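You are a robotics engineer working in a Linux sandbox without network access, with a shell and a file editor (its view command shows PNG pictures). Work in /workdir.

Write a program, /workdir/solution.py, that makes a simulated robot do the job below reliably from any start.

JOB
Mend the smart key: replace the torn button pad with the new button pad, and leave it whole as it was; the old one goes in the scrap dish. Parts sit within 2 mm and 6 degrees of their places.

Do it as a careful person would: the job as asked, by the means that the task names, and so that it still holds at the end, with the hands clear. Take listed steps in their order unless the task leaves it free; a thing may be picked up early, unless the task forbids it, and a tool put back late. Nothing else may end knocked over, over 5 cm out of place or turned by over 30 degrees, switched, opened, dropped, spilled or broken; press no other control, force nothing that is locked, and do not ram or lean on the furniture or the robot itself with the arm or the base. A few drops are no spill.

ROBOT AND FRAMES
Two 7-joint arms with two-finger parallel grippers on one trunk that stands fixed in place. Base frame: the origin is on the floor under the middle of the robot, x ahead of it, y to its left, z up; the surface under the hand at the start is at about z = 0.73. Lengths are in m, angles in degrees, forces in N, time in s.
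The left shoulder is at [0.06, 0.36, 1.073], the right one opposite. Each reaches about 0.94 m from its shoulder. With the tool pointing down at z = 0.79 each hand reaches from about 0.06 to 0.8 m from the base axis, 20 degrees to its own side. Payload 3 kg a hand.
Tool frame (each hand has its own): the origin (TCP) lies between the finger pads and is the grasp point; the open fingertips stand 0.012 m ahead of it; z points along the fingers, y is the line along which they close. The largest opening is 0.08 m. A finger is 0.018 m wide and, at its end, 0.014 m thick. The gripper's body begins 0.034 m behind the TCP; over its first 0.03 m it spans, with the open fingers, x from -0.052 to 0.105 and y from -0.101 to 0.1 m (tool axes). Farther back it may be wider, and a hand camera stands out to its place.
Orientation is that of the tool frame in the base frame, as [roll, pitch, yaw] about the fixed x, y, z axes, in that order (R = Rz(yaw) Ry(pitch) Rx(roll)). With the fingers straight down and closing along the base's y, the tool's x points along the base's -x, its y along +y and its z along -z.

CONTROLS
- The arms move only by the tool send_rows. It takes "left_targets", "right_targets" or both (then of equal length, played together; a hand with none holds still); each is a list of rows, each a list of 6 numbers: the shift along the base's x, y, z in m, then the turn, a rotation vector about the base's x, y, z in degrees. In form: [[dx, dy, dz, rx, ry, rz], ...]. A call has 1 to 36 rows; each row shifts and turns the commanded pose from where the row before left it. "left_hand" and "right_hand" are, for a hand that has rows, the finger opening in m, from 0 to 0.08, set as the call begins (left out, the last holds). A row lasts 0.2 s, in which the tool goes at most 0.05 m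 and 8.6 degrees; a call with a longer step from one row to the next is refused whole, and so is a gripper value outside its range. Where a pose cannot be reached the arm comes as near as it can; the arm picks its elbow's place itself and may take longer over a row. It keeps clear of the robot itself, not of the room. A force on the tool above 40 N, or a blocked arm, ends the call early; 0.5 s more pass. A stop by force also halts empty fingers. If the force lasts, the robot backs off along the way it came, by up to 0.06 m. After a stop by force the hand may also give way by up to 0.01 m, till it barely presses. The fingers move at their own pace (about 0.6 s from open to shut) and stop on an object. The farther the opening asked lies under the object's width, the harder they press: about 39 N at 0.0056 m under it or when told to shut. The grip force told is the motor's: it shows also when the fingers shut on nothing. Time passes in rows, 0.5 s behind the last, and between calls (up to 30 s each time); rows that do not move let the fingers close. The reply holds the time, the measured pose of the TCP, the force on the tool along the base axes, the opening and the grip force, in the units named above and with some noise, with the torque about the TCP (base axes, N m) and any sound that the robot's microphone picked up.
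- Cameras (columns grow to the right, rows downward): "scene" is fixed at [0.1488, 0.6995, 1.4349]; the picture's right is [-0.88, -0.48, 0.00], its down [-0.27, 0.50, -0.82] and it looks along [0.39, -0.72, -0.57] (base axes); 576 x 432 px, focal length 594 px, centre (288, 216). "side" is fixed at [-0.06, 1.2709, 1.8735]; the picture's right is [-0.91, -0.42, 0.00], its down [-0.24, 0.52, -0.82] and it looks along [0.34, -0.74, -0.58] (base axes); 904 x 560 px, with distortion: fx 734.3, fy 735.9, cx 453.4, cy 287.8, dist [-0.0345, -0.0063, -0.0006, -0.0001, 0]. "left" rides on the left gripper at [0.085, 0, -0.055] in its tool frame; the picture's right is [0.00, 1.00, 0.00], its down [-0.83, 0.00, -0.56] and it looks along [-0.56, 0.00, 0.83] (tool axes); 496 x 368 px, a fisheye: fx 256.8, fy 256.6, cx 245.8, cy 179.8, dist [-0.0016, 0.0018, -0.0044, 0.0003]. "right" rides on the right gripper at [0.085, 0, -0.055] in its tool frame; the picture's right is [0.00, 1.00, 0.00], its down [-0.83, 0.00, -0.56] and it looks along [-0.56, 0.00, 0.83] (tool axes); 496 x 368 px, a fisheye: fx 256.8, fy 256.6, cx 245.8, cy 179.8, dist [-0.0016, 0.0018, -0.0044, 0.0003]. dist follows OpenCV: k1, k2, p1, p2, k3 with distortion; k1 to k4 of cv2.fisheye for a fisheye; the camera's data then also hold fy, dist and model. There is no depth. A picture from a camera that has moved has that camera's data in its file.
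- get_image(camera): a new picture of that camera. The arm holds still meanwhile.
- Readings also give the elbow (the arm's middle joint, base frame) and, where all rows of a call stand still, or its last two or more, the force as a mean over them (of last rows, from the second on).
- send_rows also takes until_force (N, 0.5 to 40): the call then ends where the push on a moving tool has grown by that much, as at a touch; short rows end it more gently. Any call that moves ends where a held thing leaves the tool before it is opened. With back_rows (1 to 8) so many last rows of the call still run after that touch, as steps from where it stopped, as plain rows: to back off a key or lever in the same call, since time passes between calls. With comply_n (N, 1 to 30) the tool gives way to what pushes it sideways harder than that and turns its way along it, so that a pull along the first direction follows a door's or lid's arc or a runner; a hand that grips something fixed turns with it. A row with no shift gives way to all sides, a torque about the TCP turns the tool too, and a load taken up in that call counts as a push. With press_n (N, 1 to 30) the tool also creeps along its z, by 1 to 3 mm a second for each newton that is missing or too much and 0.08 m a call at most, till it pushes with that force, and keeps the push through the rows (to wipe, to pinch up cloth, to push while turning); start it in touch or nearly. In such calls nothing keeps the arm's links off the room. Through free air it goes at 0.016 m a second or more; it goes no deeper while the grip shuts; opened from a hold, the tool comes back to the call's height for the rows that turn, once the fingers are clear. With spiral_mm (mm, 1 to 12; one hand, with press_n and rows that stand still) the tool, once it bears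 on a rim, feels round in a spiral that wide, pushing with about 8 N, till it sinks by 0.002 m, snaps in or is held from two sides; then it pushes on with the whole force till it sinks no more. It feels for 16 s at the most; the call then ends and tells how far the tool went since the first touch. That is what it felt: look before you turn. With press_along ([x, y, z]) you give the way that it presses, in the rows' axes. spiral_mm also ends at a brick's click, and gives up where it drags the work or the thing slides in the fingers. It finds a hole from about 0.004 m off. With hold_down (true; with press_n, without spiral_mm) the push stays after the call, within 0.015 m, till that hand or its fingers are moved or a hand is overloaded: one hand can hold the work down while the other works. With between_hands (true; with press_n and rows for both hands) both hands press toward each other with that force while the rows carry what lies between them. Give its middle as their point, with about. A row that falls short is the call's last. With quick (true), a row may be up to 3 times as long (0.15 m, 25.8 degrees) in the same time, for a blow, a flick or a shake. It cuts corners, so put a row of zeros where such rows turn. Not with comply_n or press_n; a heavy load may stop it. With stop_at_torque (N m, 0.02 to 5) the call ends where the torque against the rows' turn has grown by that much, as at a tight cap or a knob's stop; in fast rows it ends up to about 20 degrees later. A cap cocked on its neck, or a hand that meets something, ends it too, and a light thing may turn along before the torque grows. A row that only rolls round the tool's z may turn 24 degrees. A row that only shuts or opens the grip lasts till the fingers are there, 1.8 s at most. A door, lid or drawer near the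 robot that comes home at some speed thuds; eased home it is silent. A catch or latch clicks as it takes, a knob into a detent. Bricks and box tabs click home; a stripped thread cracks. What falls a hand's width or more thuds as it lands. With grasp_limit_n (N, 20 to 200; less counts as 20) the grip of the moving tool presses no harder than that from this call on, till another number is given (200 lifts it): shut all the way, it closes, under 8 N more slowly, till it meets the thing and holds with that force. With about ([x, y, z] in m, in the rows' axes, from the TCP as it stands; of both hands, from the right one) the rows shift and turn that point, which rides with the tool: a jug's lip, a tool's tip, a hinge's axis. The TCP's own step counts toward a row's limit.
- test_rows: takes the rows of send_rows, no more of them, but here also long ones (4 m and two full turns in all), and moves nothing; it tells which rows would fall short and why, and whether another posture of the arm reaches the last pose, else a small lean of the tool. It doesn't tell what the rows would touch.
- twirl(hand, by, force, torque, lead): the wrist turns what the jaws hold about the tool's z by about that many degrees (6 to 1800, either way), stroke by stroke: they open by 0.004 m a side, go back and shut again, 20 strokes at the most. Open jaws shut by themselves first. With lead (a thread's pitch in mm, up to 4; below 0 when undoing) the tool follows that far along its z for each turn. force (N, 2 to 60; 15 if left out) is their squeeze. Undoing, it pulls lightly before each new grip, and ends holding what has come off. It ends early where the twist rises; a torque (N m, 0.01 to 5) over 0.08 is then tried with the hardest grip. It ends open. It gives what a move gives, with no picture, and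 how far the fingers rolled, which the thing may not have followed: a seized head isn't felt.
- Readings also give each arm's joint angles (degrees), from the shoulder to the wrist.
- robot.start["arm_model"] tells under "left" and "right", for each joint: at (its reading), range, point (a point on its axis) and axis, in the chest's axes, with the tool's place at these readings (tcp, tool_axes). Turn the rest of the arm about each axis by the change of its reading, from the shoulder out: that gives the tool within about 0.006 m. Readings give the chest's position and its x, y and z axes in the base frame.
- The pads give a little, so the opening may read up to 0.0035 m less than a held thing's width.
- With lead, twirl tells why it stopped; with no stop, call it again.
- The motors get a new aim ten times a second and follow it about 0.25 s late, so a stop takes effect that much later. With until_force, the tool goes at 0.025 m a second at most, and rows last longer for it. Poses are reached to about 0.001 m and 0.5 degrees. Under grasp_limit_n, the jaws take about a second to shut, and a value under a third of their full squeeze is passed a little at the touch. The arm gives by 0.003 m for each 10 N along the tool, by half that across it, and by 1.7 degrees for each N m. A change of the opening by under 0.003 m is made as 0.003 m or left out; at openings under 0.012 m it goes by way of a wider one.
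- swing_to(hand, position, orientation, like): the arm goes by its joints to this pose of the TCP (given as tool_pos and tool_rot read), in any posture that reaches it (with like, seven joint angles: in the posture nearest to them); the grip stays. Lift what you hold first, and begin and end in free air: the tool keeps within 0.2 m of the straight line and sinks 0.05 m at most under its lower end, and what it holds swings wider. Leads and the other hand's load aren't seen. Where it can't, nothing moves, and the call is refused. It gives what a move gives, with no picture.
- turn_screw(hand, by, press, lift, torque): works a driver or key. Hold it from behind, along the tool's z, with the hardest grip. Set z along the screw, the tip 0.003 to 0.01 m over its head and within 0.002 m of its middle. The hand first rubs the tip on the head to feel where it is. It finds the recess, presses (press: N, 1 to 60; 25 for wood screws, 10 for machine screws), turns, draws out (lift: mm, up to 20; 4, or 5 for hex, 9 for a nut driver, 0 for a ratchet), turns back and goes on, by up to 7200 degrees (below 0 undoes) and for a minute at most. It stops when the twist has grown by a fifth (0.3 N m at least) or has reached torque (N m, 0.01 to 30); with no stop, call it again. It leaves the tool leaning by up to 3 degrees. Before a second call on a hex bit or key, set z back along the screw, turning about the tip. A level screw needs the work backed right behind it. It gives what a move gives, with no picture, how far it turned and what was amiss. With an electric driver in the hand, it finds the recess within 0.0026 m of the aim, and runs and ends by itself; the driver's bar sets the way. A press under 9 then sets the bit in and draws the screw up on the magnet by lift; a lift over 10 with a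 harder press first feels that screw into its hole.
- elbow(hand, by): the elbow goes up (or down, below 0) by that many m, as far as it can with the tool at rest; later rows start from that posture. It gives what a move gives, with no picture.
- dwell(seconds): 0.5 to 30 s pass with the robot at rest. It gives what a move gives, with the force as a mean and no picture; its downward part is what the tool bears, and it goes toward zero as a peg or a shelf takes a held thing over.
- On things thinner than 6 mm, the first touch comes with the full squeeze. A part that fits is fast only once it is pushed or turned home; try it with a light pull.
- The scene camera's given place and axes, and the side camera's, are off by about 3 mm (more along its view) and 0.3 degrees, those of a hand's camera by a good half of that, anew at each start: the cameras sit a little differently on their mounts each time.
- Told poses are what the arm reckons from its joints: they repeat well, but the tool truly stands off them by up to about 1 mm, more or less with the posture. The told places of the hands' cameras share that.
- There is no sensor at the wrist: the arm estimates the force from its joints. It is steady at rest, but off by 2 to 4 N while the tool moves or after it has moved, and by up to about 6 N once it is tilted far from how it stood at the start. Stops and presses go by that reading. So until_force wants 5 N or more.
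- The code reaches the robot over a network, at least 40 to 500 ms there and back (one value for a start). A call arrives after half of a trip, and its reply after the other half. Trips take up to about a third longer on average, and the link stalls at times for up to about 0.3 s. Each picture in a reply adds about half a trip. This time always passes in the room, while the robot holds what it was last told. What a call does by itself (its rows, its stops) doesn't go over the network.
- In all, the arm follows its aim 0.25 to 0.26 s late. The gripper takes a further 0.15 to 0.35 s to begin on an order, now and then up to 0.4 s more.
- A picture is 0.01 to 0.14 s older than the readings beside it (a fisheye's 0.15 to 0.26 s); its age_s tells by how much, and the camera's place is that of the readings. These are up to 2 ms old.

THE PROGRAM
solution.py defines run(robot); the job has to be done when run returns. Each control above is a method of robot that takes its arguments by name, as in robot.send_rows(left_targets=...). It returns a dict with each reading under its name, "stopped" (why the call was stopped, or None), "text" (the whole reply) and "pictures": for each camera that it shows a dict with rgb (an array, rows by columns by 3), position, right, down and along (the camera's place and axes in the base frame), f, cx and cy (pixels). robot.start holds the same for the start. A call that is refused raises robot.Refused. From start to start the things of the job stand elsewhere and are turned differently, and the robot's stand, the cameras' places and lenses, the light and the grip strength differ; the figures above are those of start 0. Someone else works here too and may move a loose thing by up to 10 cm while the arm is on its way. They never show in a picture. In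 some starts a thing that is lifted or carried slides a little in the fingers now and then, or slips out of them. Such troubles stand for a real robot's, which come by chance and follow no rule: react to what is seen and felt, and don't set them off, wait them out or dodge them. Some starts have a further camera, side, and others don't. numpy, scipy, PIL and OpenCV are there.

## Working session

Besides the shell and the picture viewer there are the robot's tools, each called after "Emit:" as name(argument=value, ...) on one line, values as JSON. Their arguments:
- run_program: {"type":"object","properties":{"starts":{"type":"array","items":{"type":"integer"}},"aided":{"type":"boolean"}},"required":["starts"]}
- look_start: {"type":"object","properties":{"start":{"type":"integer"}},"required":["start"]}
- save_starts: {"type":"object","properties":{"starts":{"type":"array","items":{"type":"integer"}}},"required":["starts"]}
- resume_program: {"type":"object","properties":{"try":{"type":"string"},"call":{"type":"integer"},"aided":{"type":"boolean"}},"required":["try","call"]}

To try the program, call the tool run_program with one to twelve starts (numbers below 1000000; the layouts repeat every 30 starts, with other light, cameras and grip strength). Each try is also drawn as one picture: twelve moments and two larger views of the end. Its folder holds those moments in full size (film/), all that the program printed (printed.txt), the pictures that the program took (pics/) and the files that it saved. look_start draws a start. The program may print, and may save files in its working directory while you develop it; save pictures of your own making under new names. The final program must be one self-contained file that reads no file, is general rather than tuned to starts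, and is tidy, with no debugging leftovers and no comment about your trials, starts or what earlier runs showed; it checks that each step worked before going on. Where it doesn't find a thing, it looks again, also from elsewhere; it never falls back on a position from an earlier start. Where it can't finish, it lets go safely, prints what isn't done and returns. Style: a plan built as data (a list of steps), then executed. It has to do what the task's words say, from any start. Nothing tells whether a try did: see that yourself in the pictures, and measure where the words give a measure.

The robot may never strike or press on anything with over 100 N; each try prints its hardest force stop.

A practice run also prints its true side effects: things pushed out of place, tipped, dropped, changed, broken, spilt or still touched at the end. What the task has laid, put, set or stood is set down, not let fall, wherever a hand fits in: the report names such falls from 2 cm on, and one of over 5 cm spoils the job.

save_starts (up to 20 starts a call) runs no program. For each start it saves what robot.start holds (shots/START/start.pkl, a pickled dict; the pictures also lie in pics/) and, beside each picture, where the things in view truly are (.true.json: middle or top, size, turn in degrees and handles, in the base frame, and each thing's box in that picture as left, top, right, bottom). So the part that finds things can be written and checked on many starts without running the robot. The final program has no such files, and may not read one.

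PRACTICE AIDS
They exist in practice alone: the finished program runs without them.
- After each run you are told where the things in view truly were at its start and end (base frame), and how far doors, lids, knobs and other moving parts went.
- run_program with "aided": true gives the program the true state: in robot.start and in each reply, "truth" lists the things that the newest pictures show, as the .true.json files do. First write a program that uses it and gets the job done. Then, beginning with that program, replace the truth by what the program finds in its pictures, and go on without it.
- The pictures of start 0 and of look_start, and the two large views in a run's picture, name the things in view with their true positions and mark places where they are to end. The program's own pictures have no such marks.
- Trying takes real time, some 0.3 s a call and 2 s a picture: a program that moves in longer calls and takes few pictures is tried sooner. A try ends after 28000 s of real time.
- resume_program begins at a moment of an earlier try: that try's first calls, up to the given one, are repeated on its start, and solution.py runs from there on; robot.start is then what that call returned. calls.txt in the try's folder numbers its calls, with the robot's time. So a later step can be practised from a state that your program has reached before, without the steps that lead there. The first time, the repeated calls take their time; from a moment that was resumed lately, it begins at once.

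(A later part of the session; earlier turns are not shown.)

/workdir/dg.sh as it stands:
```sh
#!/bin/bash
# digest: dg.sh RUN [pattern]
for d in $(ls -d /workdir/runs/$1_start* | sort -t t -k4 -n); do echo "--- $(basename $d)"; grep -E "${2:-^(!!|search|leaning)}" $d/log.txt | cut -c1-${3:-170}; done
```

Emit:
run_program(starts=[84,90,67,63,62,83,71,69], aided=true)

```text
start 84: the program ran to its end; ended at 83 s after 45 calls; force stops 0; side effects: none; picture: runs/069_start84/film.png
truly, at the start (base frame, m): new button pad middle [0.503, -0.146, 0.747], turned -88.0 degrees; smart key cover middle [0.565, -0.11, 0.763], turned -90.0 degrees; scrap top [0.66, -0.11, 0.734], turned -115.0 degrees; polishing cloth middle [0.607, 0.253, 0.755], its own corners [[0.564, 0.228, 0.748], [0.618, 0.155, 0.733], [0.66, 0.252, 0.733], [0.544, 0.366, 0.733]], 22% lying open; smart key shell middle [0.565, -0.103, 0.757], turned -90.0 degrees; pad rest middle [0.503, -0.146, 0.738], turned -88.0 degrees; scrap dish middle [0.66, -0.11, 0.74], turned -115.0 degrees
truly, at the end (base frame, m): new button pad middle [0.503, -0.146, 0.747], turned -88.0 degrees; smart key cover middle [0.564, -0.11, 0.763], turned -90.0 degrees; scrap top [0.66, -0.11, 0.734], turned -115.0 degrees; smart key shell middle [0.564, -0.104, 0.757], turned -90.0 degrees; pad rest middle [0.503, -0.146, 0.738], turned -88.0 degrees; scrap dish middle [0.66, -0.11, 0.74], turned -115.0 degrees; polishing cloth middle [0.607, 0.253, 0.755], its own corners [[0.564, 0.228, 0.748], [0.618, 0.155, 0.733], [0.66, 0.252, 0.733], [0.544, 0.366, 0.733]], 22% lying open; smart key leaflet middle [0.91, 0.039, 0.863], turned -89.0 degrees; open plastic bag middle [0.9, -0.295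, 0.789]
The key is mended.

start 90: the program ran to its end; ended at 72 s after 43 calls; force stops 0; side effects: none; picture: runs/069_start90/film.png
truly, at the start (base frame, m): new button pad middle [0.331, -0.014, 0.747], turned -62.0 degrees; smart key cover middle [0.465, -0.01, 0.763], turned -90.0 degrees; scrap top [0.607, -0.016, 0.734], turned -87.0 degrees; polishing cloth middle [0.507, 0.353, 0.755], its own corners [[0.464, 0.328, 0.748], [0.518, 0.255, 0.733], [0.56, 0.352, 0.733], [0.444, 0.466, 0.733]], 22% lying open; smart key shell middle [0.465, -0.003, 0.757], turned -90.0 degrees; open plastic bag middle [0.8, -0.195, 0.789]; small plastic bag middle [0.808, -0.302, 0.744]; small plastic bag middle [0.813, -0.385, 0.744]; scrap dish middle [0.607, -0.016, 0.74], turned -87.0 degrees; smart key leaflet middle [0.806, 0.136, 0.863], turned -91.0 degrees; pad rest middle [0.331, -0.014, 0.738], turned -62.0 degrees; yellow screwdriver middle [0.795, -0.507, 0.75], turned 92.0 degrees; blue screwdriver middle [0.836, -0.505, 0.749], turned 98.0 degrees
truly, at the end (base frame, m): new button pad middle [0.331, -0.014, 0.747], turned -62.0 degrees; smart key cover middle [0.464, -0.011, 0.763], turned -91.0 degrees; scrap top [0.607, -0.016, 0.734], turned -87.0 degrees; smart key shell middle [0.464, -0.004, 0.757], turned -90.0 degrees; pad rest middle [0.331, -0.014, 0.738], turned -62.0 degrees; scrap dish middle [0.607, -0.016, 0.74], turned -87.0 degrees; polishing cloth middle [0.507, 0.353, 0.755], its own corners [[0.464, 0.328, 0.748], [0.518, 0.255, 0.733], [0.56, 0.352, 0.733], [0.444, 0.466, 0.733]], 22% lying open; smart key leaflet middle [0.806, 0.136, 0.863], turned -91.0 degrees; open plastic bag middle [0.8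, -0.195, 0.789]
The key is mended.

start 67: the program ran to its end; ended at 77 s after 43 calls; force stops 0; side effects: none; picture: runs/069_start67/film.png
truly, at the start (base frame, m): new button pad middle [0.516, 0.013, 0.747], turned -80.0 degrees; smart key cover middle [0.615, 0.04, 0.763], turned -90.0 degrees; scrap top [0.74, 0.022, 0.734], turned -76.0 degrees; smart key shell middle [0.615, 0.047, 0.757], turned -90.0 degrees; pad rest middle [0.516, 0.013, 0.738], turned -80.0 degrees; polishing cloth middle [0.657, 0.403, 0.755], its own corners [[0.614, 0.378, 0.748], [0.668, 0.305, 0.733], [0.71, 0.402, 0.733], [0.594, 0.516, 0.733]], 22% lying open
truly, at the end (base frame, m): new button pad middle [0.516, 0.013, 0.747], turned -80.0 degrees; smart key cover middle [0.615, 0.04, 0.763], turned -90.0 degrees; scrap top [0.74, 0.022, 0.734], turned -76.0 degrees; smart key shell middle [0.614, 0.046, 0.757], turned -89.0 degrees; pad rest middle [0.516, 0.013, 0.738], turned -80.0 degrees; scrap dish middle [0.74, 0.022, 0.74], turned -76.0 degrees; polishing cloth middle [0.657, 0.403, 0.755], its own corners [[0.614, 0.378, 0.748], [0.668, 0.305, 0.733], [0.71, 0.402, 0.733], [0.594, 0.516, 0.733]], 22% lying open; smart key leaflet middle [0.958, 0.148, 0.863], turned -92.0 degrees; open plastic bag middle [0.95, -0.145, 0.789]
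The key is mended.

start 63: the program ran to its end; ended at 86 s after 47 calls; force stops 0; side effects: none; picture: runs/069_start63/film.png
truly, at the start (base frame, m): new button pad middle [0.326, 0.05, 0.747], turned -119.0 degrees; smart key cover middle [0.465, 0.09, 0.763], turned -90.0 degrees; scrap top [0.592, 0.126, 0.734], turned 142.0 degrees; polishing cloth middle [0.507, 0.453, 0.755], its own corners [[0.464, 0.428, 0.748], [0.518, 0.355, 0.733], [0.56, 0.451, 0.733], [0.444, 0.566, 0.733]], 22% lying open; smart key shell middle [0.465, 0.097, 0.757], turned -90.0 degrees; open plastic bag middle [0.8, -0.095, 0.789]; scrap dish middle [0.592, 0.126, 0.74], turned 142.0 degrees; smart key leaflet middle [0.805, 0.279, 0.863], turned -91.0 degrees; small plastic bag middle [0.808, -0.202, 0.744]; small plastic bag middle [0.813, -0.285, 0.744]; pad rest middle [0.326, 0.05, 0.738], turned -119.0 degrees
truly, at the end (base frame, m): new button pad middle [0.326, 0.05, 0.747], turned -119.0 degrees; smart key cover middle [0.465, 0.089, 0.763], turned -90.0 degrees; scrap top [0.592, 0.126, 0.734], turned 142.0 degrees; smart key shell middle [0.465, 0.096, 0.757], turned -90.0 degrees; scrap dish middle [0.592, 0.126, 0.74], turned 142.0 degrees; pad rest middle [0.326, 0.05, 0.738], turned -119.0 degrees; polishing cloth middle [0.507, 0.453, 0.755], its own corners [[0.464, 0.428, 0.748], [0.518, 0.355, 0.733], [0.56, 0.451, 0.733], [0.444, 0.566, 0.733]], 22% lying open; smart key leaflet middle [0.805, 0.279, 0.863], turned -91.0 degrees; open plastic bag middle [0.8, -0.095, 0.789]
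The key is mended.

start 62: the program ran to its end; ended at 118 s after 69 calls; force stops 0; side effects: none; picture: runs/069_start62/film.png
truly, at the start (base frame, m): new button pad middle [0.496, -0.033, 0.747], turned -103.0 degrees; smart key cover middle [0.615, -0.01, 0.763], turned -90.0 degrees; scrap top [0.72, -0.034, 0.734], turned -105.0 degrees; smart key shell middle [0.615, -0.003, 0.757], turned -90.0 degrees; pad rest middle [0.496, -0.033, 0.738], turned -103.0 degrees; polishing cloth middle [0.657, 0.353, 0.755], its own corners [[0.614, 0.328, 0.748], [0.668, 0.255, 0.733], [0.71, 0.352, 0.733], [0.594, 0.466, 0.733]], 22% lying open; scrap dish middle [0.72, -0.034, 0.74], turned -105.0 degrees; smart key leaflet middle [0.952, 0.133, 0.863], turned -89.0 degrees; open plastic bag middle [0.95, -0.195, 0.789]
truly, at the end (base frame, m): new button pad middle [0.496, -0.033, 0.747], turned -103.0 degrees; smart key cover middle [0.615, -0.01, 0.763], turned -90.0 degrees; scrap top [0.72, -0.034, 0.734], turned -105.0 degrees; smart key shell middle [0.615, -0.004, 0.757], turned -90.0 degrees; scrap dish middle [0.72, -0.034, 0.74], turned -105.0 degrees; pad rest middle [0.496, -0.033, 0.738], turned -103.0 degrees; polishing cloth middle [0.657, 0.353, 0.755], its own corners [[0.614, 0.328, 0.748], [0.668, 0.255, 0.733], [0.71, 0.352, 0.733], [0.594, 0.466, 0.733]], 22% lying open; care kit case middle [0.6, 0.645, 0.744], turned -90.0 degrees; smart key leaflet middle [0.952, 0.133, 0.863], turned -89.0 degrees; open plastic bag middle [0.95, -0.195, 0.789]
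The key is mended.

start 83: the program ran to its end; ended at 73 s after 49 calls; force stops 0; side effects: none; picture: runs/069_start83/film.png
truly, at the start (base frame, m): new button pad middle [0.433, -0.01, 0.747], turned -60.0 degrees; smart key cover middle [0.515, -0.01, 0.763], turned -90.0 degrees; scrap top [0.654, -0.002, 0.734], turned -105.0 degrees; polishing cloth middle [0.557, 0.353, 0.755], its own corners [[0.514, 0.328, 0.748], [0.568, 0.255, 0.733], [0.61, 0.352, 0.733], [0.494, 0.466, 0.733]], 22% lying open; smart key shell middle [0.515, -0.003, 0.757], turned -90.0 degrees; pad rest middle [0.433, -0.01, 0.738], turned -60.0 degrees; scrap dish middle [0.654, -0.002, 0.74], turned -105.0 degrees; smart key leaflet middle [0.861, 0.124, 0.863], turned -89.0 degrees
truly, at the end (base frame, m): new button pad middle [0.433, -0.01, 0.747], turned -60.0 degrees; smart key cover middle [0.516, -0.01, 0.763], turned -90.0 degrees; scrap top [0.654, -0.002, 0.734], turned -105.0 degrees; smart key shell middle [0.516, -0.004, 0.757], turned -90.0 degrees; pad rest middle [0.433, -0.01, 0.738], turned -60.0 degrees; scrap dish middle [0.654, -0.002, 0.74], turned -105.0 degrees; polishing cloth middle [0.557, 0.353, 0.755], its own corners [[0.514, 0.328, 0.748], [0.568, 0.255, 0.733], [0.61, 0.352, 0.733], [0.494, 0.466, 0.733]], 22% lying open; smart key leaflet middle [0.861, 0.124, 0.863], turned -89.0 degrees; open plastic bag middle [0.85, -0.195, 0.789]
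The key is mended.

start 71: the program ran to its end; ended at 74 s after 46 calls; force stops 0; side effects: none; picture: runs/069_start71/film.png
truly, at the start (base frame, m): new button pad middle [0.465, -0.032, 0.747], turned -115.0 degrees; smart key cover middle [0.565, -0.01, 0.763], turned -90.0 degrees; scrap top [0.71, -0.002, 0.734], turned -71.0 degrees; polishing cloth middle [0.607, 0.353, 0.755], its own corners [[0.564, 0.328, 0.748], [0.618, 0.255, 0.733], [0.66, 0.351, 0.733], [0.544, 0.466, 0.733]], 22% lying open; pad rest middle [0.465, -0.032, 0.738], turned -115.0 degrees; smart key shell middle [0.565, -0.003, 0.757], turned -90.0 degrees; smart key leaflet middle [0.909, 0.171, 0.863], turned -92.0 degrees; scrap dish middle [0.71, -0.002, 0.74], turned -71.0 degrees
truly, at the end (base frame, m): new button pad middle [0.465, -0.032, 0.747], turned -115.0 degrees; smart key cover middle [0.565, -0.011, 0.763], turned -91.0 degrees; scrap top [0.71, -0.002, 0.734], turned -71.0 degrees; smart key shell middle [0.565, -0.004, 0.757], turned -91.0 degrees; pad rest middle [0.465, -0.032, 0.738], turned -115.0 degrees; scrap dish middle [0.71, -0.002, 0.74], turned -71.0 degrees; polishing cloth middle [0.607, 0.353, 0.755], its own corners [[0.564, 0.328, 0.748], [0.618, 0.255, 0.733], [0.66, 0.351, 0.733], [0.544, 0.466, 0.733]], 22% lying open; smart key leaflet middle [0.909, 0.171, 0.863], turned -92.0 degrees; open plastic bag middle [0.9, -0.195, 0.789]
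The key is mended.

start 69: the program ran to its end; ended at 82 s after 46 calls; force stops 0; side effects: none; picture: runs/069_start69/film.png
truly, at the start (base frame, m): new button pad middle [0.396, -0.091, 0.747], turned -107.0 degrees; smart key cover middle [0.515, -0.11, 0.763], turned -90.0 degrees; scrap top [0.614, -0.13, 0.734], turned -95.0 degrees; smart key shell middle [0.515, -0.103, 0.757], turned -90.0 degrees; pad rest middle [0.396, -0.091, 0.738], turned -107.0 degrees; polishing cloth middle [0.557, 0.253, 0.755], its own corners [[0.514, 0.228, 0.748], [0.568, 0.155, 0.733], [0.61, 0.252, 0.733], [0.494, 0.366, 0.733]], 22% lying open; scrap dish middle [0.614, -0.13, 0.74], turned -95.0 degrees; smart key leaflet middle [0.846, 0.028, 0.863], turned -95.0 degrees; open plastic bag middle [0.85, -0.295, 0.789]
truly, at the end (base frame, m): new button pad middle [0.396, -0.091, 0.747], turned -107.0 degrees; smart key cover middle [0.515, -0.11, 0.763], turned -92.0 degrees; scrap top [0.614, -0.13, 0.734], turned -95.0 degrees; smart key shell middle [0.515, -0.104, 0.757], turned -91.0 degrees; scrap dish middle [0.614, -0.13, 0.74], turned -95.0 degrees; pad rest middle [0.396, -0.091, 0.738], turned -107.0 degrees; polishing cloth middle [0.557, 0.253, 0.755], its own corners [[0.514, 0.228, 0.748], [0.568, 0.155, 0.733], [0.61, 0.252, 0.733], [0.494, 0.366, 0.733]], 22% lying open; smart key leaflet middle [0.846, 0.028, 0.863], turned -95.0 degrees; open plastic bag middle [0.85, -0.295, 0.789]
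The key is mended.
```

```bash
cd /workdir && ./dg.sh 069 '^(X (first|reset|close)|!!)' 420
```

```text
--- 069_start62
X close (0, 200) 41.40 [-0.4, -1.1, 2.3] False
X first FREE peak 15 sq [20.0, 9.0, 12.0]  (0.2 [4, -5, -3] [20, 9, 12])L (0.1 [-2, -1, -6] [20, 9, 12])L (0.2 [-1, 1, -12] [20, 9, 12])L (0.4 [-1, 1, -15] [20, 10, 13])L (8.0 [1, 0, -2] [20, 9, 12])u
X reset reset
--- 069_start63
X close (0, 200) 41.60 [0.1, 0.5, 0.6] False
X first FREE peak 16 sq [22.0, 6.0, 12.0]  (0.1 [1, -2, -3] [22, 6, 12])L (0.2 [-3, -1, -10] [22, 6, 12])L (0.3 [1, -3, -12] [22, 6, 13])L (1.4 [-3, 2, -16] [21, 4, 13])L (7.8 [-2, 0, -1] [20, 3, 13])u
--- 069_start67
X close (0, 200) 41.60 [2.1, -0.81, 2.9] True
X first FREE peak 5  [19.0, 7.0, 10.0]  (0.0 [-2, -1, -3] [19, 7, 11])L (0.0 [-3, 1, -5] [20, 7, 11])L (4.1 [1, 0, 1] [19, 7, 10])u
--- 069_start69
X close (0, 200) 41.60 [-1.1, -0.2, 3.3] True
X first FREE peak 18  [12.0, 6.0, 6.0]  (0.0 [-2, -1, -3] [12, 6, 7])L (0.2 [1, 0, -7] [12, 6, 7])L (0.6 [-3, -1, -13] [13, 7, 8])L (1.8 [0, 0, -14] [13, 7, 10])L (2.6 [-1, 0, -18] [14, 8, 12])L (9.4 [0, 2, 0] [11, 6, 7])u
--- 069_start71
X close (0, 200) 41.80 [-0.0, 0.6, 3.2] False
X first FREE peak 18 sq [20.0, 7.0, 11.0]  (0.1 [1, -2, -3] [20, 7, 10])L (0.2 [-2, -1, -7] [20, 7, 11])L (0.5 [-1, 0, -14] [20, 8, 11])L (0.7 [-2, 1, -18] [20, 8, 12])L (7.4 [-1, 1, -1] [20, 7, 11])u
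--- 069_start83
X close (0, 200) 41.60 [0.1, 0.0, 1.7] False
X first FREE peak 18 sq [22.0, 4.0, 13.0]  (0.0 [1, -2, -3] [22, 5, 14])L (0.0 [0, -3, -8] [22, 5, 14])L (0.1 [-2, 0, -13] [22, 5, 14])L (1.4 [0, 1, -18] [21, 5, 14])L (10.6 [-1, 4, 1] [20, 3, 14])u
--- 069_start84
X close (0, 200) 41.60 [4.6, -0.9, 1.3] True
X first FREE peak 4  [22.0, 11.0, 12.0]  (0.0 [-1, 0, -4] [22, 11, 13])L (2.3 [0, 1, 1] [22, 10, 12])u (3.6 [0, 1, 0] [22, 10, 12])u (5.4 [0, 1, 0] [22, 10, 13])u
--- 069_start90
X close (0, 200) 41.40 [0.3, -0.8, 0.0] False
X first FREE peak 16 sq [20.0, 3.0, 11.0]  (0.0 [2, -3, -3] [20, 3, 11])L (0.1 [-2, -2, -10] [21, 4, 12])L (0.3 [-2, 1, -14] [20, 3, 12])L (1.7 [-2, 1, -16] [20, 6, 14])L (8.2 [-1, -1, 0] [20, 5, 14])u
```

```bash
cd /workdir && cat src/b_motion.py
```

```text
# ----------------------------------------------------------------------------------------- moving

TIP = 12.5  # from the tool's origin to the fingertips
REACH = 780  # how far from its shoulder an upright hand works
STIFFNESS = 2.5  # N for each mm that a blocked hand is sent on
STILL = np.zeros(3)


class Trouble(Exception):
    """Something did not go as it should."""


class Arm:
    def __init__(self, robot, side, readings):
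        self.robot, self.side, self.readings = robot, side, readings
        self.sign = 1 if side == "left" else -1
        self.shoulder = np.array([60.0, 360 * self.sign])
        self.mount = None

    @property
    def pose(self):
        position, angles = (self.readings[f"{self.side}_tool_{what}"] for what in ("pos", "rot"))
        pose = shift(*1000 * np.asarray(position))
        pose[:3, :3] = Rotation.from_euler("xyz", angles, degrees=True).as_matrix()
        return pose

    @property
    def gap(self):
        return 1000 * self.readings[f"{self.side}_finger_gap"]

    @property
    def force(self):
        return np.asarray(self.readings[f"{self.side}_ft_force"])

    def call(self, control, **arguments):
        try:
            reply = control(**arguments)
        except self.robot.Refused as refusal:
            raise Trouble(f"a call was refused: {refusal}") from refusal
        self.readings.update(reply, sounds=f"{self.readings['sounds']} {reply.get('heard') or ''}".strip())
        return reply

    def send(self, rows, opening=None, **options):
        """Play rows of shifts, with or without turns; tells whether a touch asked for ended them."""
        rows = [np.r_[np.divide(row[:3], 1000), row[3:], STILL][:6].tolist() for row in rows]
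        options[f"{self.side}_targets"] = rows
        if opening is not None:
            options[f"{self.side}_hand"] = min(opening, 80) / 1000
        reply = self.call(self.robot.send_rows, **options)
        if reply["stopped"] and not ("until_force" in options and "force" in reply["stopped"]):
            raise Trouble(reply["stopped"])
        return bool(reply["stopped"])

    def rows_to(self, goal, pace):
        way = goal[:3, 3] - self.pose[:3, 3]
        spin = as_six(goal @ inv(self.pose))[3:]
        count = min(35, 1 + int(max(norm(way) / pace, norm(spin) / 7)))
        return [np.r_[way, spin] / count] * count

    def move(self, goal, pace=35, opening=None):
        self.send(self.rows_to(goal, pace) + [STILL], opening)

    def settle(self, goal, within=0.3, pace=12):
        """Move to a pose and correct what is left over."""
        idle = self.force
        self.move(goal, pace)
        for _ in range(4):
            miss = goal[:3, 3] - self.pose[:3, 3]
            if norm(miss * (1, 1, 0.5)) < within and norm(as_six(goal @ inv(self.pose))[3:]) < 0.45:
                return
            if norm(self.force - idle) > 10:
                self.relax(idle)
                break
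            self.move(shift(*-0.25 * miss) @ goal)
        if norm(goal[:3, 3] - self.pose[:3, 3]) > 2:
            raise Trouble(f"the {self.side} hand does not get where it should")

    def rise(self, height, pace=12):
        if height > self.pose[2, 3] + 1:
            self.move(shift(z=height - self.pose[2, 3]) @ self.pose, pace)

    def travel(self, goal, over=0, pace=35, opening=None):
        """Go up to the height `over`, across, and down to the goal."""
        self.rise(max(over, goal[2, 3]), pace)
        above = shift(z=max(self.pose[2, 3] - goal[2, 3], 0)) @ goal
        start, end = (wrap(heading(pose @ DOWN) + 90 * self.sign) for pose in (self.pose, goal))
        if abs(end - start) > 160:
            self.move(shift(*self.pose[:3, 3]) @ turn(z=-90 * self.sign) @ DOWN)
        self.move(above, pace, opening)
        if above[2, 3] > goal[2, 3] + 2:
            self.move(goal, pace)

    def take_posture(self, joints):
        """Swing the arm, in free air, into the posture nearest to these joint angles, if it can."""
        position, angles = (self.readings[f"{self.side}_tool_{what}"] for what in ("pos", "rot"))
        with suppress(Trouble):
            self.call(self.robot.swing_to, hand=self.side, position=position, orientation=angles, like=joints)
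        log("posture", self.side, self.readings[f"{self.side}_joint angles"])  #DEV

    def feel(self, goal, force=6, pace=1.0):
        """Creep toward a pose; tells whether the hand met something on the way."""
        return self.send(self.rows_to(goal, pace), until_force=force)

    def push(self, way):
        self.send([np.divide(way, 2)] * 2 + [STILL] * 2)

    def relax(self, idle):
        """Give way until the force on the hand is about what it was when idle."""
        for _ in range(6):
            if norm(self.force - idle) > 4:
                self.push(0.7 * (self.force - idle) / STIFFNESS)

    def grip(self, opening, squeeze=200):
        self.send([STILL] * (5 if opening else 8), opening, grasp_limit_n=squeeze)

    def reachable(self, pose):
        """The pose, drawn toward the shoulder if it lies too far out."""
        out = pose[:2, 3] - self.shoulder
        return shift(*-unit(out) * max(norm(out) - REACH, 0)) @ pose

    def picture(self):
        return self.call(self.robot.get_image, camera=self.side)["pictures"][self.side]

    def look(self):
        return View(self.picture(), self.pose, self.gap, self.mount)

    def calibrate(self):
        """Find the camera's true place on the hand, moving on while the fingers are hard to see."""
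        for _ in range(4):
            found = true_mount(self.picture(), self.gap)
            log("mount", self.side, found.pose[:3, 3] - MOUNT[:3, 3], found.support)  #DEV
            if found.support > 0.8:
                self.mount = found.pose
                return
            self.move(shift(-25, 0, 10) @ self.pose, opening=70)
        raise Trouble(f"the {self.side} camera does not show the fingers")


# ---------------------------------------------------------------------------------------- the job

@dataclass(frozen=True, eq=False)
class Part:
    shape: Shape
    in_hand: Shape
    seat: float  # its top over the shell's rim when it is home
    entry: float  # how far over home it stands when it has missed its seat
    play: float  # how far over home it may stand when it has found it
    bite: tuple  # how far below its top the fingertips go: at least, and where there is room
    slack: float  # how much wider than the part the fingers open
    squeeze: float = 200


PARTS = {
    "key": Part(KEY, COVER, 8.8, 4.5, 1.0, (6, 13), 10),
    "cover": Part(COVER, COVER, 8.8, 7.0, 2.5, (6, 13), 10),
    "stack": Part(STACK, STACK, 0.5, 3.5, 1.2, (1.5, 6.5), 5),
    "carrier": Part(CARRIER, CARRIER, 0.5, 2.0, 1.0, (0.9, 2), 5),
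    "board": Part(BOARD, BOARD, -1.6, 3.3, 1.6, (0.7, 3), 5),
    "torn pad": Part(OLD_PAD, SQUEEZED_OLD_PAD, -3.3, 2.6, 1.2, (2, 3.5), 7, 20),
    "new pad": Part(NEW_PAD, SQUEEZED_NEW_PAD, -3.3, 2.6, 1.2, (2, 3.5), 7, 20),
}
TABLE = 730
KEY_TOP = 41  # over the table
MAT_HUE = 0.31  # log(blue / red) of the mat, over that of the table
LOOKOUTS = ((400, -40), (490, 40), (400, 150), (400, -200), (560, -100), (300, 0))
AHEADS = (50, 42, 56)  # how far ahead of a part the hand stands for a first, second and third look
NUDGES = ((0, 0), (0, 0), (0.9, 0), (-0.9, 0), (0, 0.9), (0, -0.9), (1.8, 0), (-1.8, 0),
          (1, 1), (-1, -1), (1, -1), (-1, 1))
LYING = (5, 5, 3, 2, 2, 5)  # how far a part may lie from where it was thought to
STANDING = (5, 5, 1, 0.5, 0.5, 5)  # the same for what stands on the table
SEEN, SURE = 0.6, 0.78  # the support from which a fit counts, and from which it ends a search
LANE = 115  # from the shell's middle along the key to where a part is clear of the holder
LEAN = 15  # how far the hand may lean with its fingers on the table
MEETING = shift(430, 0, 930)  # where the hands pass a part
PULLING = [-10, 35, 40, 120, 5, 25, -70]  # postures in which the arms leave room for each other
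PINCHING = [30, 20, -5, 120, 60, 40, -115]
TRIES = 8


def squared(pose):
    """The pose laid flat and turned by right angles to point away from the robot."""
    return level(pose) @ turn(z=wrap(heading(pose), 90) - heading(pose))


class Job:
    def __init__(self, robot):
        readings = dict(robot.start, sounds="")
        self.work, self.aide = (Arm(robot, side, readings) for side in ("right", "left"))
        self.overview = []
        self.places = {}  # where each thing was last seen or put
        self.view = None  # the last close look
        self.table = TABLE
        self.shell = None  # the middle of its rim
        self.seats = {name: part.seat for name, part in PARTS.items()}
        self.spot = None  # where the part that is being handled can be laid down
        self.held = None  # the Part in the working hand
        self.hold = None  # its pose in the tool frame
        self.width = None  # the finger gap on it

    @property
    def clear(self):
        """The height at which the empty hand passes over the key."""
        return self.table + KEY_TOP + TIP + 12

    @property
    def latched(self):
        """Whether the cover's catches hold, going by the last of their sounds."""
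        sounds = self.work.readings["sounds"]
        return sounds.rfind("snap") >= sounds.rfind("pop")

    def home(self, name):
        return self.shell @ shift(z=self.seats[name])

    # looking

    def stand_by(self, arm):
        arm.travel(shift(400, 520 * arm.sign, 1020) @ turn(z=-45 * arm.sign) @ DOWN, opening=80)

    def look_out(self, x, y):
        self.work.travel(shift(x, y, 1020) @ DOWN, opening=80)
        return self.work.look()

    def look_over(self, pose, ahead=AHEADS[0], height=35):
        goal = level(pose) @ shift(ahead, 0, height) @ DOWN
        goal[2, 3] = max(goal[2, 3], self.clear - 8)
        self.work.travel(self.work.reachable(goal), self.clear, opening=60)
        self.work.send([STILL])
        self.view = self.work.look()
        return self.view

    def measure(self, shape, guess):
        """Look at a thing from close by."""
        if shape is DISH:
            return detect(self.look_over(squared(guess), 0, 70), DISH, guess, (12, 12), STANDING, 15)
        view, stances = self.look_over(guess), (shape, *shape.others)
        found = detect(view, shape, guess, (12, 12), LYING, 15)
        log("close", shape.name, found)  #DEV
        if found.support < SURE and shape.name in PARTS:
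            found = best_of(detect(view, each, guess, (12, 12), LYING, 15) for each in stances)
            log("stance", found)  #DEV
        if 0.3 < found.support < SURE and shape.name in PARTS:
            leaning = best_of(detect_leaning(view, each, found.pose) for each in stances[:2])
            log("leaning", leaning)  #DEV
            found = leaning if leaning.support > found.support + 0.05 else found
        return found

    def search(self, shape, last):
        """Likely poses of a thing that is not where it was, from one viewpoint after another."""
        around = [squared(level(pose, self.table)) for pose in (last, self.places["key"])]
        near = ((self.look_over(centre @ turn(z=z), 0, 160), centre, 150)
                for z in (0, -90 * self.work.sign) for centre in around)
        far = ((self.look_out(x, y), around[1], 300) for x, y in LOOKOUTS)
        for view, centre, half in chain(near, far):
            fits = []
            for each in (shape, *shape.others):
                planes = [centre @ shift(z=each.size[2] + z) for z in (1, 13, 25)]
                rough = best_of((found for plane in planes
                                 for found in candidates(view, each, plane, (half, half), count=4)
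                                 if self.may_be(view, found)), 6)
                fits += [refine(view, found, (5, 5, 6, 3, 3, 5)) for found in rough]
                if best_of(fits).support < SURE and shape.name in PARTS and each.stance != "on edge":
                    fits += [detect_leaning(view, each, found.pose) for found in rough[:2]]
            found = best_of(each for each in fits if self.may_be(view, each))
            log("search", shape.name, found)  #DEV
            if found.support > SEEN - 0.1:
                swing = heading(found.pose) - heading(last)
                yield found.pose @ turn(z=wrap(swing, shape.period) - swing)

    def may_be(self, view, found):
        """Rules out what floats or is sunk, and the open shell, which has the cover's outline."""
        if found.shape is COVER:
            face, _ = view.flatten(found.pose, (30, 12), 2)
            if np.median(face[..., 1]) > 0.4 * np.percentile(view.rgb[..., 1], 98):
                return False
        return 0 < found.pose[2, 3] - self.table < KEY_TOP + 25

    def sight(self, shape):
        """Find a thing where it was or elsewhere, and fit it from right over it."""
        last = self.places[shape.name]
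        for guess in chain([last], self.search(shape, last)):
            for _ in range(3):
                found = self.measure(shape, guess)
                if found.support < SEEN or not self.may_be(self.view, found):
                    break
                if norm(found.pose[:3, 3] - guess[:3, 3]) < 10:
                    self.places[shape.name] = found.pose
                    return found
                guess = found.pose
        raise Trouble(f"the {shape.name} is nowhere to be seen")

    def locate(self, shape):
        return self.sight(shape).pose

    def find_room(self, name):
        """Choose a bare place on the mat for a part and the fingers beside it."""
        step, half, mat = 2, 150, level(self.shell, self.table + 2)
        cells = (np.add(PARTS[name].shape.size[:2], (26, 62)) // (2 * step) * 2 + 1).astype(int)
        for x, y in LOOKOUTS:
            flat, shown = self.look_out(x, y).flatten(mat, (step * half, step * half), step)
            red, blue = (shade - np.median(shade[half - 40:half + 40, half - 40:half + 40])
                         for shade in chroma(cv2.GaussianBlur(flat, (0, 0), 1.5)))
            bare = cv2.medianBlur(np.uint8(shown & (blue > 0) & (np.abs(blue - red - MAT_HUE) < 0.12)), 5)
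            rows, columns = np.nonzero(cv2.erode(bare, np.ones(cells[::-1], np.uint8), borderValue=0))
            points = step * np.c_[columns - half, rows - half, 0 * rows]
            out = norm(apply(mat, points)[:, :2] - self.work.shoulder, axis=1)
            if np.any(out < REACH):
                self.spot = mat @ shift(*points[np.argmin(out + 0.3 * np.abs(points[:, 0]))])
                log("spot", self.spot)  #DEV
                return
        raise Trouble(f"there is no room on the mat for the {name}")

    def follow_shell(self, view, shape):
        """The shell has a little play in its holder: see where it stands now."""
        found = fit(view, shape.edges, self.shell, (0.8, 0.8, 0.4, 0.2, 0.2, 1))
        log("shell", shape.name, found)  #DEV
        if found.support > SURE:
< truncated lines 320-487 >
... self.hold, goal) if distance > 40 else ():
            self.check_grip()
            corner = arm.reachable(pose @ inv(self.hold))
            if norm((corner - arm.pose)[:2, 3]) > 10:
                arm.travel(shift(z=max(over, arm.pose[2, 3]) - corner[2, 3]) @ corner, pace=15)
        arm.travel(hand, over, pace=15)
        self.check_grip()

    def release(self):
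        self.places[self.held.shape.name], self.held = self.work.pose @ self.hold, None
        self.work.grip(self.work.gap + 5)
        self.work.rise(self.clear)

    def resting(self, spot):
        """The pose in which the held part meets a surface, with the hand leaning little."""
        upright = DOWN @ self.hold
        lean = as_six(inv(level(upright)) @ upright)[3:]
        pose = spot @ turn(*unit(lean) * max(norm(lean) - LEAN, 0))
        return shift(z=spot[2, 3] - apply(pose, self.held.shape.corners)[:, 2].min()) @ pose

    def set_down(self, spot):
        """Lower the held part until it rests on the surface at a spot, and let go."""
        shape, goal = self.held.shape, self.resting(spot)
        self.carry(shift(z=22) @ goal)
        if not self.work.feel(shift(z=5) @ goal @ inv(self.hold), force=8, pace=3):
            self.work.feel(shift(z=-8) @ goal @ inv(self.hold))
        log("set down", shape.name, self.work.pose @ self.hold, goal)  #DEV
        self.release()
        self.places[shape.name] = level(self.places[shape.name], spot[2, 3] + shape.size[2])

    def insert(self, name):
        """Lower the held part into its seat, trying round about where it catches."""
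        part, arm, home = PARTS[name], self.work, self.home(name)
        self.carry(shift(z=part.entry + 6) @ home)
        self.check_hold()
        nudges = list(NUDGES)
        while nudges and self.is_held_square():
            goal = home @ shift(*nudges.pop(0)) @ inv(self.hold)
            arm.settle(shift(z=part.entry + 1.2) @ goal, pace=3)
            arm.feel(shift(z=-2) @ goal)
            self.check_grip()
            log("insert", name, as_six(inv(home) @ arm.pose @ self.hold))  #DEV
            if (arm.pose @ self.hold)[2, 3] - home[2, 3] < part.play:
                return
            arm.move(shift(z=2) @ arm.pose)
            if self.check_hold():
                nudges.insert(0, (0, 0))
        raise Trouble(f"the {name} does not go into its seat")

    def pinch_pose(self, back=0):
        """The helping hand on the loop, leaning away from the working hand, or so far drawn back."""
        pinch = self.home("key") @ shift(58.5, 0, -6) @ turn(y=35) @ turn(z=180) @ DOWN
        return shift(z=0.4 * back) @ pinch @ shift(z=-back)

    def pinch_loop(self):
        aide = self.aide
        aide.travel(self.pinch_pose(120), opening=36)
        aide.take_posture(PINCHING)
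        aide.settle(self.pinch_pose() @ shift(z=-12), within=0.6)
        aide.feel(self.pinch_pose(), force=8, pace=2)
        aide.settle(self.pinch_pose(), within=0.4)
        aide.grip(0)
        log("joints", aide.readings["left_joint angles"], aide.readings["right_joint angles"])  #DEV
        if not 22 < aide.gap < 28:
            raise Trouble("the fingers have not caught the loop")

    def free_loop(self):
        self.aide.grip(36)
        self.aide.move(self.pinch_pose(45), pace=15)
        self.aide.move(self.pinch_pose(120))
        self.stand_by(self.aide)

    def pull_braced(self):
        """Pull the cover up while the helping hand holds the shell down and against its end peg."""
        work, aide, key = self.work, self.aide, self.home("key")
        work_idle, aide_idle, free = work.force, aide.force, False
        try:
            aide.push(key[:3, :3] @ (-9, 0, -3))
            work.grip(0)
            if not self.latched:  # a catch that yields to the squeeze is half in: let it settle
                work.grip(work.gap + 8)
            self.close_on(PARTS["cover"], key, COVER.size[1])
            work.send([(0, 0, 3)] * 4 + [STILL] * 2)
            log("pull", work.pose[2, 3] - key[2, 3], work.force - work_idle, aide.force - aide_idle, self.latched)  #DEV
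            free = not self.latched and work_idle[2] - work.force[2] < 5
        finally:
            aide.relax(aide_idle)
            if self.held and not free:
                work.relax(work_idle)
                self.release()
            aide.settle(self.pinch_pose(), within=0.8, pace=2)
        if not free:
            raise Trouble("the cover does not come off")

    def recover(self):
        """Get back to an empty hand that is clear of the work."""
        if self.is_gripping():
            try:
                self.set_down(self.spot)
            except Trouble:
                if self.is_gripping():
                    self.work.feel(level(self.work.pose @ DOWN, self.table + TIP) @ DOWN, pace=3)
                    self.release()
        if self.held:
            shape, self.held = self.held.shape, None
            self.places[shape.name] = level(self.work.pose @ self.hold, self.table + shape.size[2])
        if "key" in self.places:
            self.work.grip(self.work.gap + 5)
            self.work.rise(self.clear)

    # the steps of the plan

    def find_key(self):
        """Look down on the table till two pictures agree on a key, then make sure from close by."""
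        self.work.calibrate()
        self.stand_by(self.aide)
        self.overview, plane = [self.look_out(*LOOKOUTS[0])], shift(500, 0, TABLE + KEY_TOP)
        for x, y in LOOKOUTS[1:]:
            view = self.look_out(x, y)
            found = best_of(detect(view, KEY, rough.pose, (8, 8), (3, 3, 0.5, 0.3, 0.3, 3), 4)
                            for other in self.overview
                            for rough in candidates(other, KEY, plane, (220, 250), count=6))
            self.overview.append(view)
            log("key", found)  #DEV
            if found.support > SURE:
                self.table = found.pose[2, 3] - KEY_TOP
                facing = found.pose[1, 0] * self.work.sign > 0
                self.places["key"] = level(found.pose) @ turn(z=180 * facing)
                found = self.measure(KEY, self.places["key"])
                if found.support > SURE:
                    self.places["key"] = level(found.pose)
                    return
        raise Trouble("the key is nowhere to be seen")

    def find_loop(self):
        """See which end of the key has the loop; the hand on that side will hold it."""
        key, lead = self.places["key"], 0
        from_side = (self.look_over(key @ turn(z=90 * self.work.sign), ahead, 50) for ahead in (40, 10, 55))
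        for view in chain(self.overview, from_side):
            seen = fit(view, KEY.edges, key, (1, 1, 0.5, 0.2, 0.2, 1)).pose
            front, back = (fit(view, LOOP, seen @ turn(z=z), np.full(6, 0.3)).support for z in (0, 180))
            lead += front - back
            log("loop", front, back)  #DEV
            if abs(lead) > 0.5:
                break
        else:
            raise Trouble("the key's loop cannot be made out")
        self.places["key"] = key @ turn(z=180 * (lead < 0))
        if self.places["key"][1, 0] * self.aide.sign < 0:
            self.aide.calibrate()
            self.stand_by(self.work)
            self.work, self.aide = self.aide, self.work

    def find_things(self):
        plane = level(self.places["key"], self.table + 20)
        for view in chain(self.overview, (self.look_out(x, y) for x, y in LOOKOUTS)):
            for shape in (NEW_PAD, DISH):
                if shape.name not in self.places:
                    found = detect(view, shape, plane, (200, 280), (5, 5, 2, 0.5, 0.5, 5))
                    log("wide", shape.name, found)  #DEV
                    if found.support > SEEN:
                        self.places[shape.name] = level(found.pose)
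            if {NEW_PAD.name, DISH.name} <= set(self.places):
                return
        raise Trouble("the new pad or the scrap dish is nowhere to be seen")

    def measure_key(self):
        key = level(self.locate(KEY))
        self.table, self.shell = key[2, 3] - KEY_TOP, key @ shift(z=-self.seats["key"])
        self.places.update({name: self.home(name) for name in ("carrier", "board", "torn pad")})

    def pull_cover(self):
        """Grip the cover toward the loop, but within the gaps in the shell's sides, and pull."""
        self.places["cover"] = self.home("cover")
        if not self.latched:
            return
        self.find_room("cover")
        if not self.is_seated("key"):
            self.seat("key")
        self.shell = level(self.places["key"], self.shell[2, 3])
        grasp = self.home("cover") @ shift(8.5, 0, 4.5) @ turn(y=-27) @ DOWN
        self.work.travel(shift(z=140) @ grasp, opening=COVER.size[1] + PARTS["cover"].slack)
        self.work.take_posture(PULLING)
        self.work.move(shift(z=35) @ grasp)
        self.work.settle(grasp, within=0.4)
        try:
            self.pinch_loop()
            self.pull_braced()
        finally:
            self.free_loop()
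        self.check_grip()

    def gauge(self, name, *followers):
        """Note how high a part stands in its seat, as the measure for those that will follow it."""
        above = (self.locate(PARTS[name].shape) - self.home(name))[2, 3]
        log("gauge", name, above)  #DEV
        if abs(above) < 2.5:
            self.seats.update({each: PARTS[each].seat + above for each in followers})

    def lay_aside(self, name):
        if not self.held:
            self.pick(name)
        self.set_down(self.spot)
        lying = self.locate(PARTS[name].shape)
        if tilt(lying) > 5 or norm((lying - self.spot)[:2, 3]) > 20:
            raise Trouble(f"the {name} does not lie flat in its place")

    def lay_stack_aside(self):
        """Take out the carrier and the board: together while they are, else one after the other."""
        if self.under_carrier() == "board":
            self.lay_aside("stack")
        if not self.is_stacked() and self.locate(BOARD)[2, 3] > self.table + 15:
            self.lay_aside("board")

    def is_stacked(self):
        """Whether the board lies square under the carrier; if in doubt, the carrier is moved off."""
        for _ in range(3):
            under = self.under_carrier()
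            if under:
                return under == "board"
            self.lay_aside("carrier")
        raise Trouble("what lies under the carrier cannot be made out")

    def is_scrapped(self, name):
        found = self.sight(PARTS[name].shape)
        corners = apply(inv(self.places[DISH.name]) @ found.pose, found.shape.corners)
        log("in dish", inv(self.places[DISH.name]) @ found.pose)  #DEV
        return corners[:, 2].mean() < -6 and np.all(np.abs(corners[:, :2]) < np.divide(DISH.size[:2], 2))

    def scrap(self, name):
        dish = self.locate(DISH)
        if self.is_scrapped(name):
            return
        self.fetch(name)
        floor = squared(dish) @ shift(z=4 - DISH.size[2])
        self.carry(shift(z=30) @ self.resting(floor))
        found = detect(self.work.look(), DISH, dish, (6, 6), (2, 2, 0.5, 0.3, 0.3, 2), 4)
        log("dish", found)  #DEV
        if found.support < SEEN - 0.1:
            raise Trouble("the scrap dish has been moved")
        self.check_hold()
        self.set_down(floor)
        if not self.is_scrapped(name):
            raise Trouble(f"the {name} does not lie in the dish")

    def check_empty(self):
        views = (self.look_over(self.shell, ahead) for ahead in AHEADS)
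        if not any(self.follow_shell(view, EMPTY_SHELL) for view in views):
            raise Trouble("the empty shell cannot be made out")

    def seat(self, name):
        self.fetch(name)
        self.insert(name)
        self.release()
        if not self.is_seated(name):
            raise Trouble(f"the {name} is not in its seat")

    def seat_stack(self):
        """Seat the board and the carrier: together while they are, else one after the other."""
        stacked = self.is_stacked()
        if not stacked and not self.is_seated("board"):
            self.seat("board")
        self.seat("stack" if stacked else "carrier")
        if self.under_carrier() != "board":
            raise Trouble("the board is not under the carrier")

    def press_cover(self):
        """Press the cover with shut fingers until it has snapped home."""
        arm, on_top = self.work, self.home("cover") @ shift(z=TIP) @ DOWN
        if not self.latched:
            arm.travel(shift(z=6) @ on_top, self.clear, opening=0)
            idle = arm.force
            arm.feel(shift(z=-3) @ on_top)
            while not self.latched and arm.force[2] - idle[2] < 30 and arm.pose[2, 3] > on_top[2, 3] - 4:
                arm.push((0, 0, -1.5))
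                log("press", arm.pose[2, 3] - on_top[2, 3], arm.force - idle, self.latched)  #DEV
            arm.relax(idle)
        if not self.latched:
            self.seat("cover")
            raise Trouble("the cover has not snapped home")
        top = self.locate(KEY)
        if top[2, 3] > self.home("cover")[2, 3] + 1.5 or tilt(top) > 2:
            raise Trouble("the cover does not lie flat on the shell")

    def withdraw(self):
        if "key" in self.places:
            self.work.rise(self.clear + 150, pace=35)


PLAN = [
    ("find the key", Job.find_key),
    ("find the key's loop", Job.find_loop),
    ("find the new pad and the scrap dish", Job.find_things),
    ("measure the key from close by", Job.measure_key),
    ("pull the cover off", Job.pull_cover),
    ("lay the cover on the mat", Job.lay_aside, "cover"),
    ("see how the cell's carrier sits", Job.gauge, "carrier", "carrier", "stack"),
    ("lay the board and the carrier with its cell on the mat", Job.lay_stack_aside),
    ("see how the torn pad sits", Job.gauge, "torn pad", "new pad"),
    ("put the torn pad in the scrap dish", Job.scrap, "torn pad"),
    ("see that the shell is empty", Job.check_empty),
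    ("seat the new pad", Job.seat, "new pad"),
    ("seat the board and the carrier", Job.seat_stack),
    ("seat the cover", Job.seat, "cover"),
    ("press the cover home", Job.press_cover),
    ("take the hand away", Job.withdraw),
]


def carry_out(job, title, step, *arguments):
    """Try a step until it has worked, tidying up after each failure; tells whether it has."""
    log("==", title)  #DEV
    for _ in range(TRIES):
        try:
            step(job, *arguments)
            return True
        except Trouble as trouble:
            print(f"{title}: {trouble}")
            log("!!", trouble)  #DEV
        with suppress(Trouble):
            job.recover()
    return False


def run(robot):
    robot = spy(robot)  #DEV
    job = Job(robot)
    for index, step in enumerate(PLAN):
        if not carry_out(job, *step):
            with suppress(Trouble):
                job.withdraw()
            print("Not done:", "; ".join(title for title, *_ in PLAN[index:]))
            post_mortem(job)  #DEV
            return
    print("The key is mended.")
```

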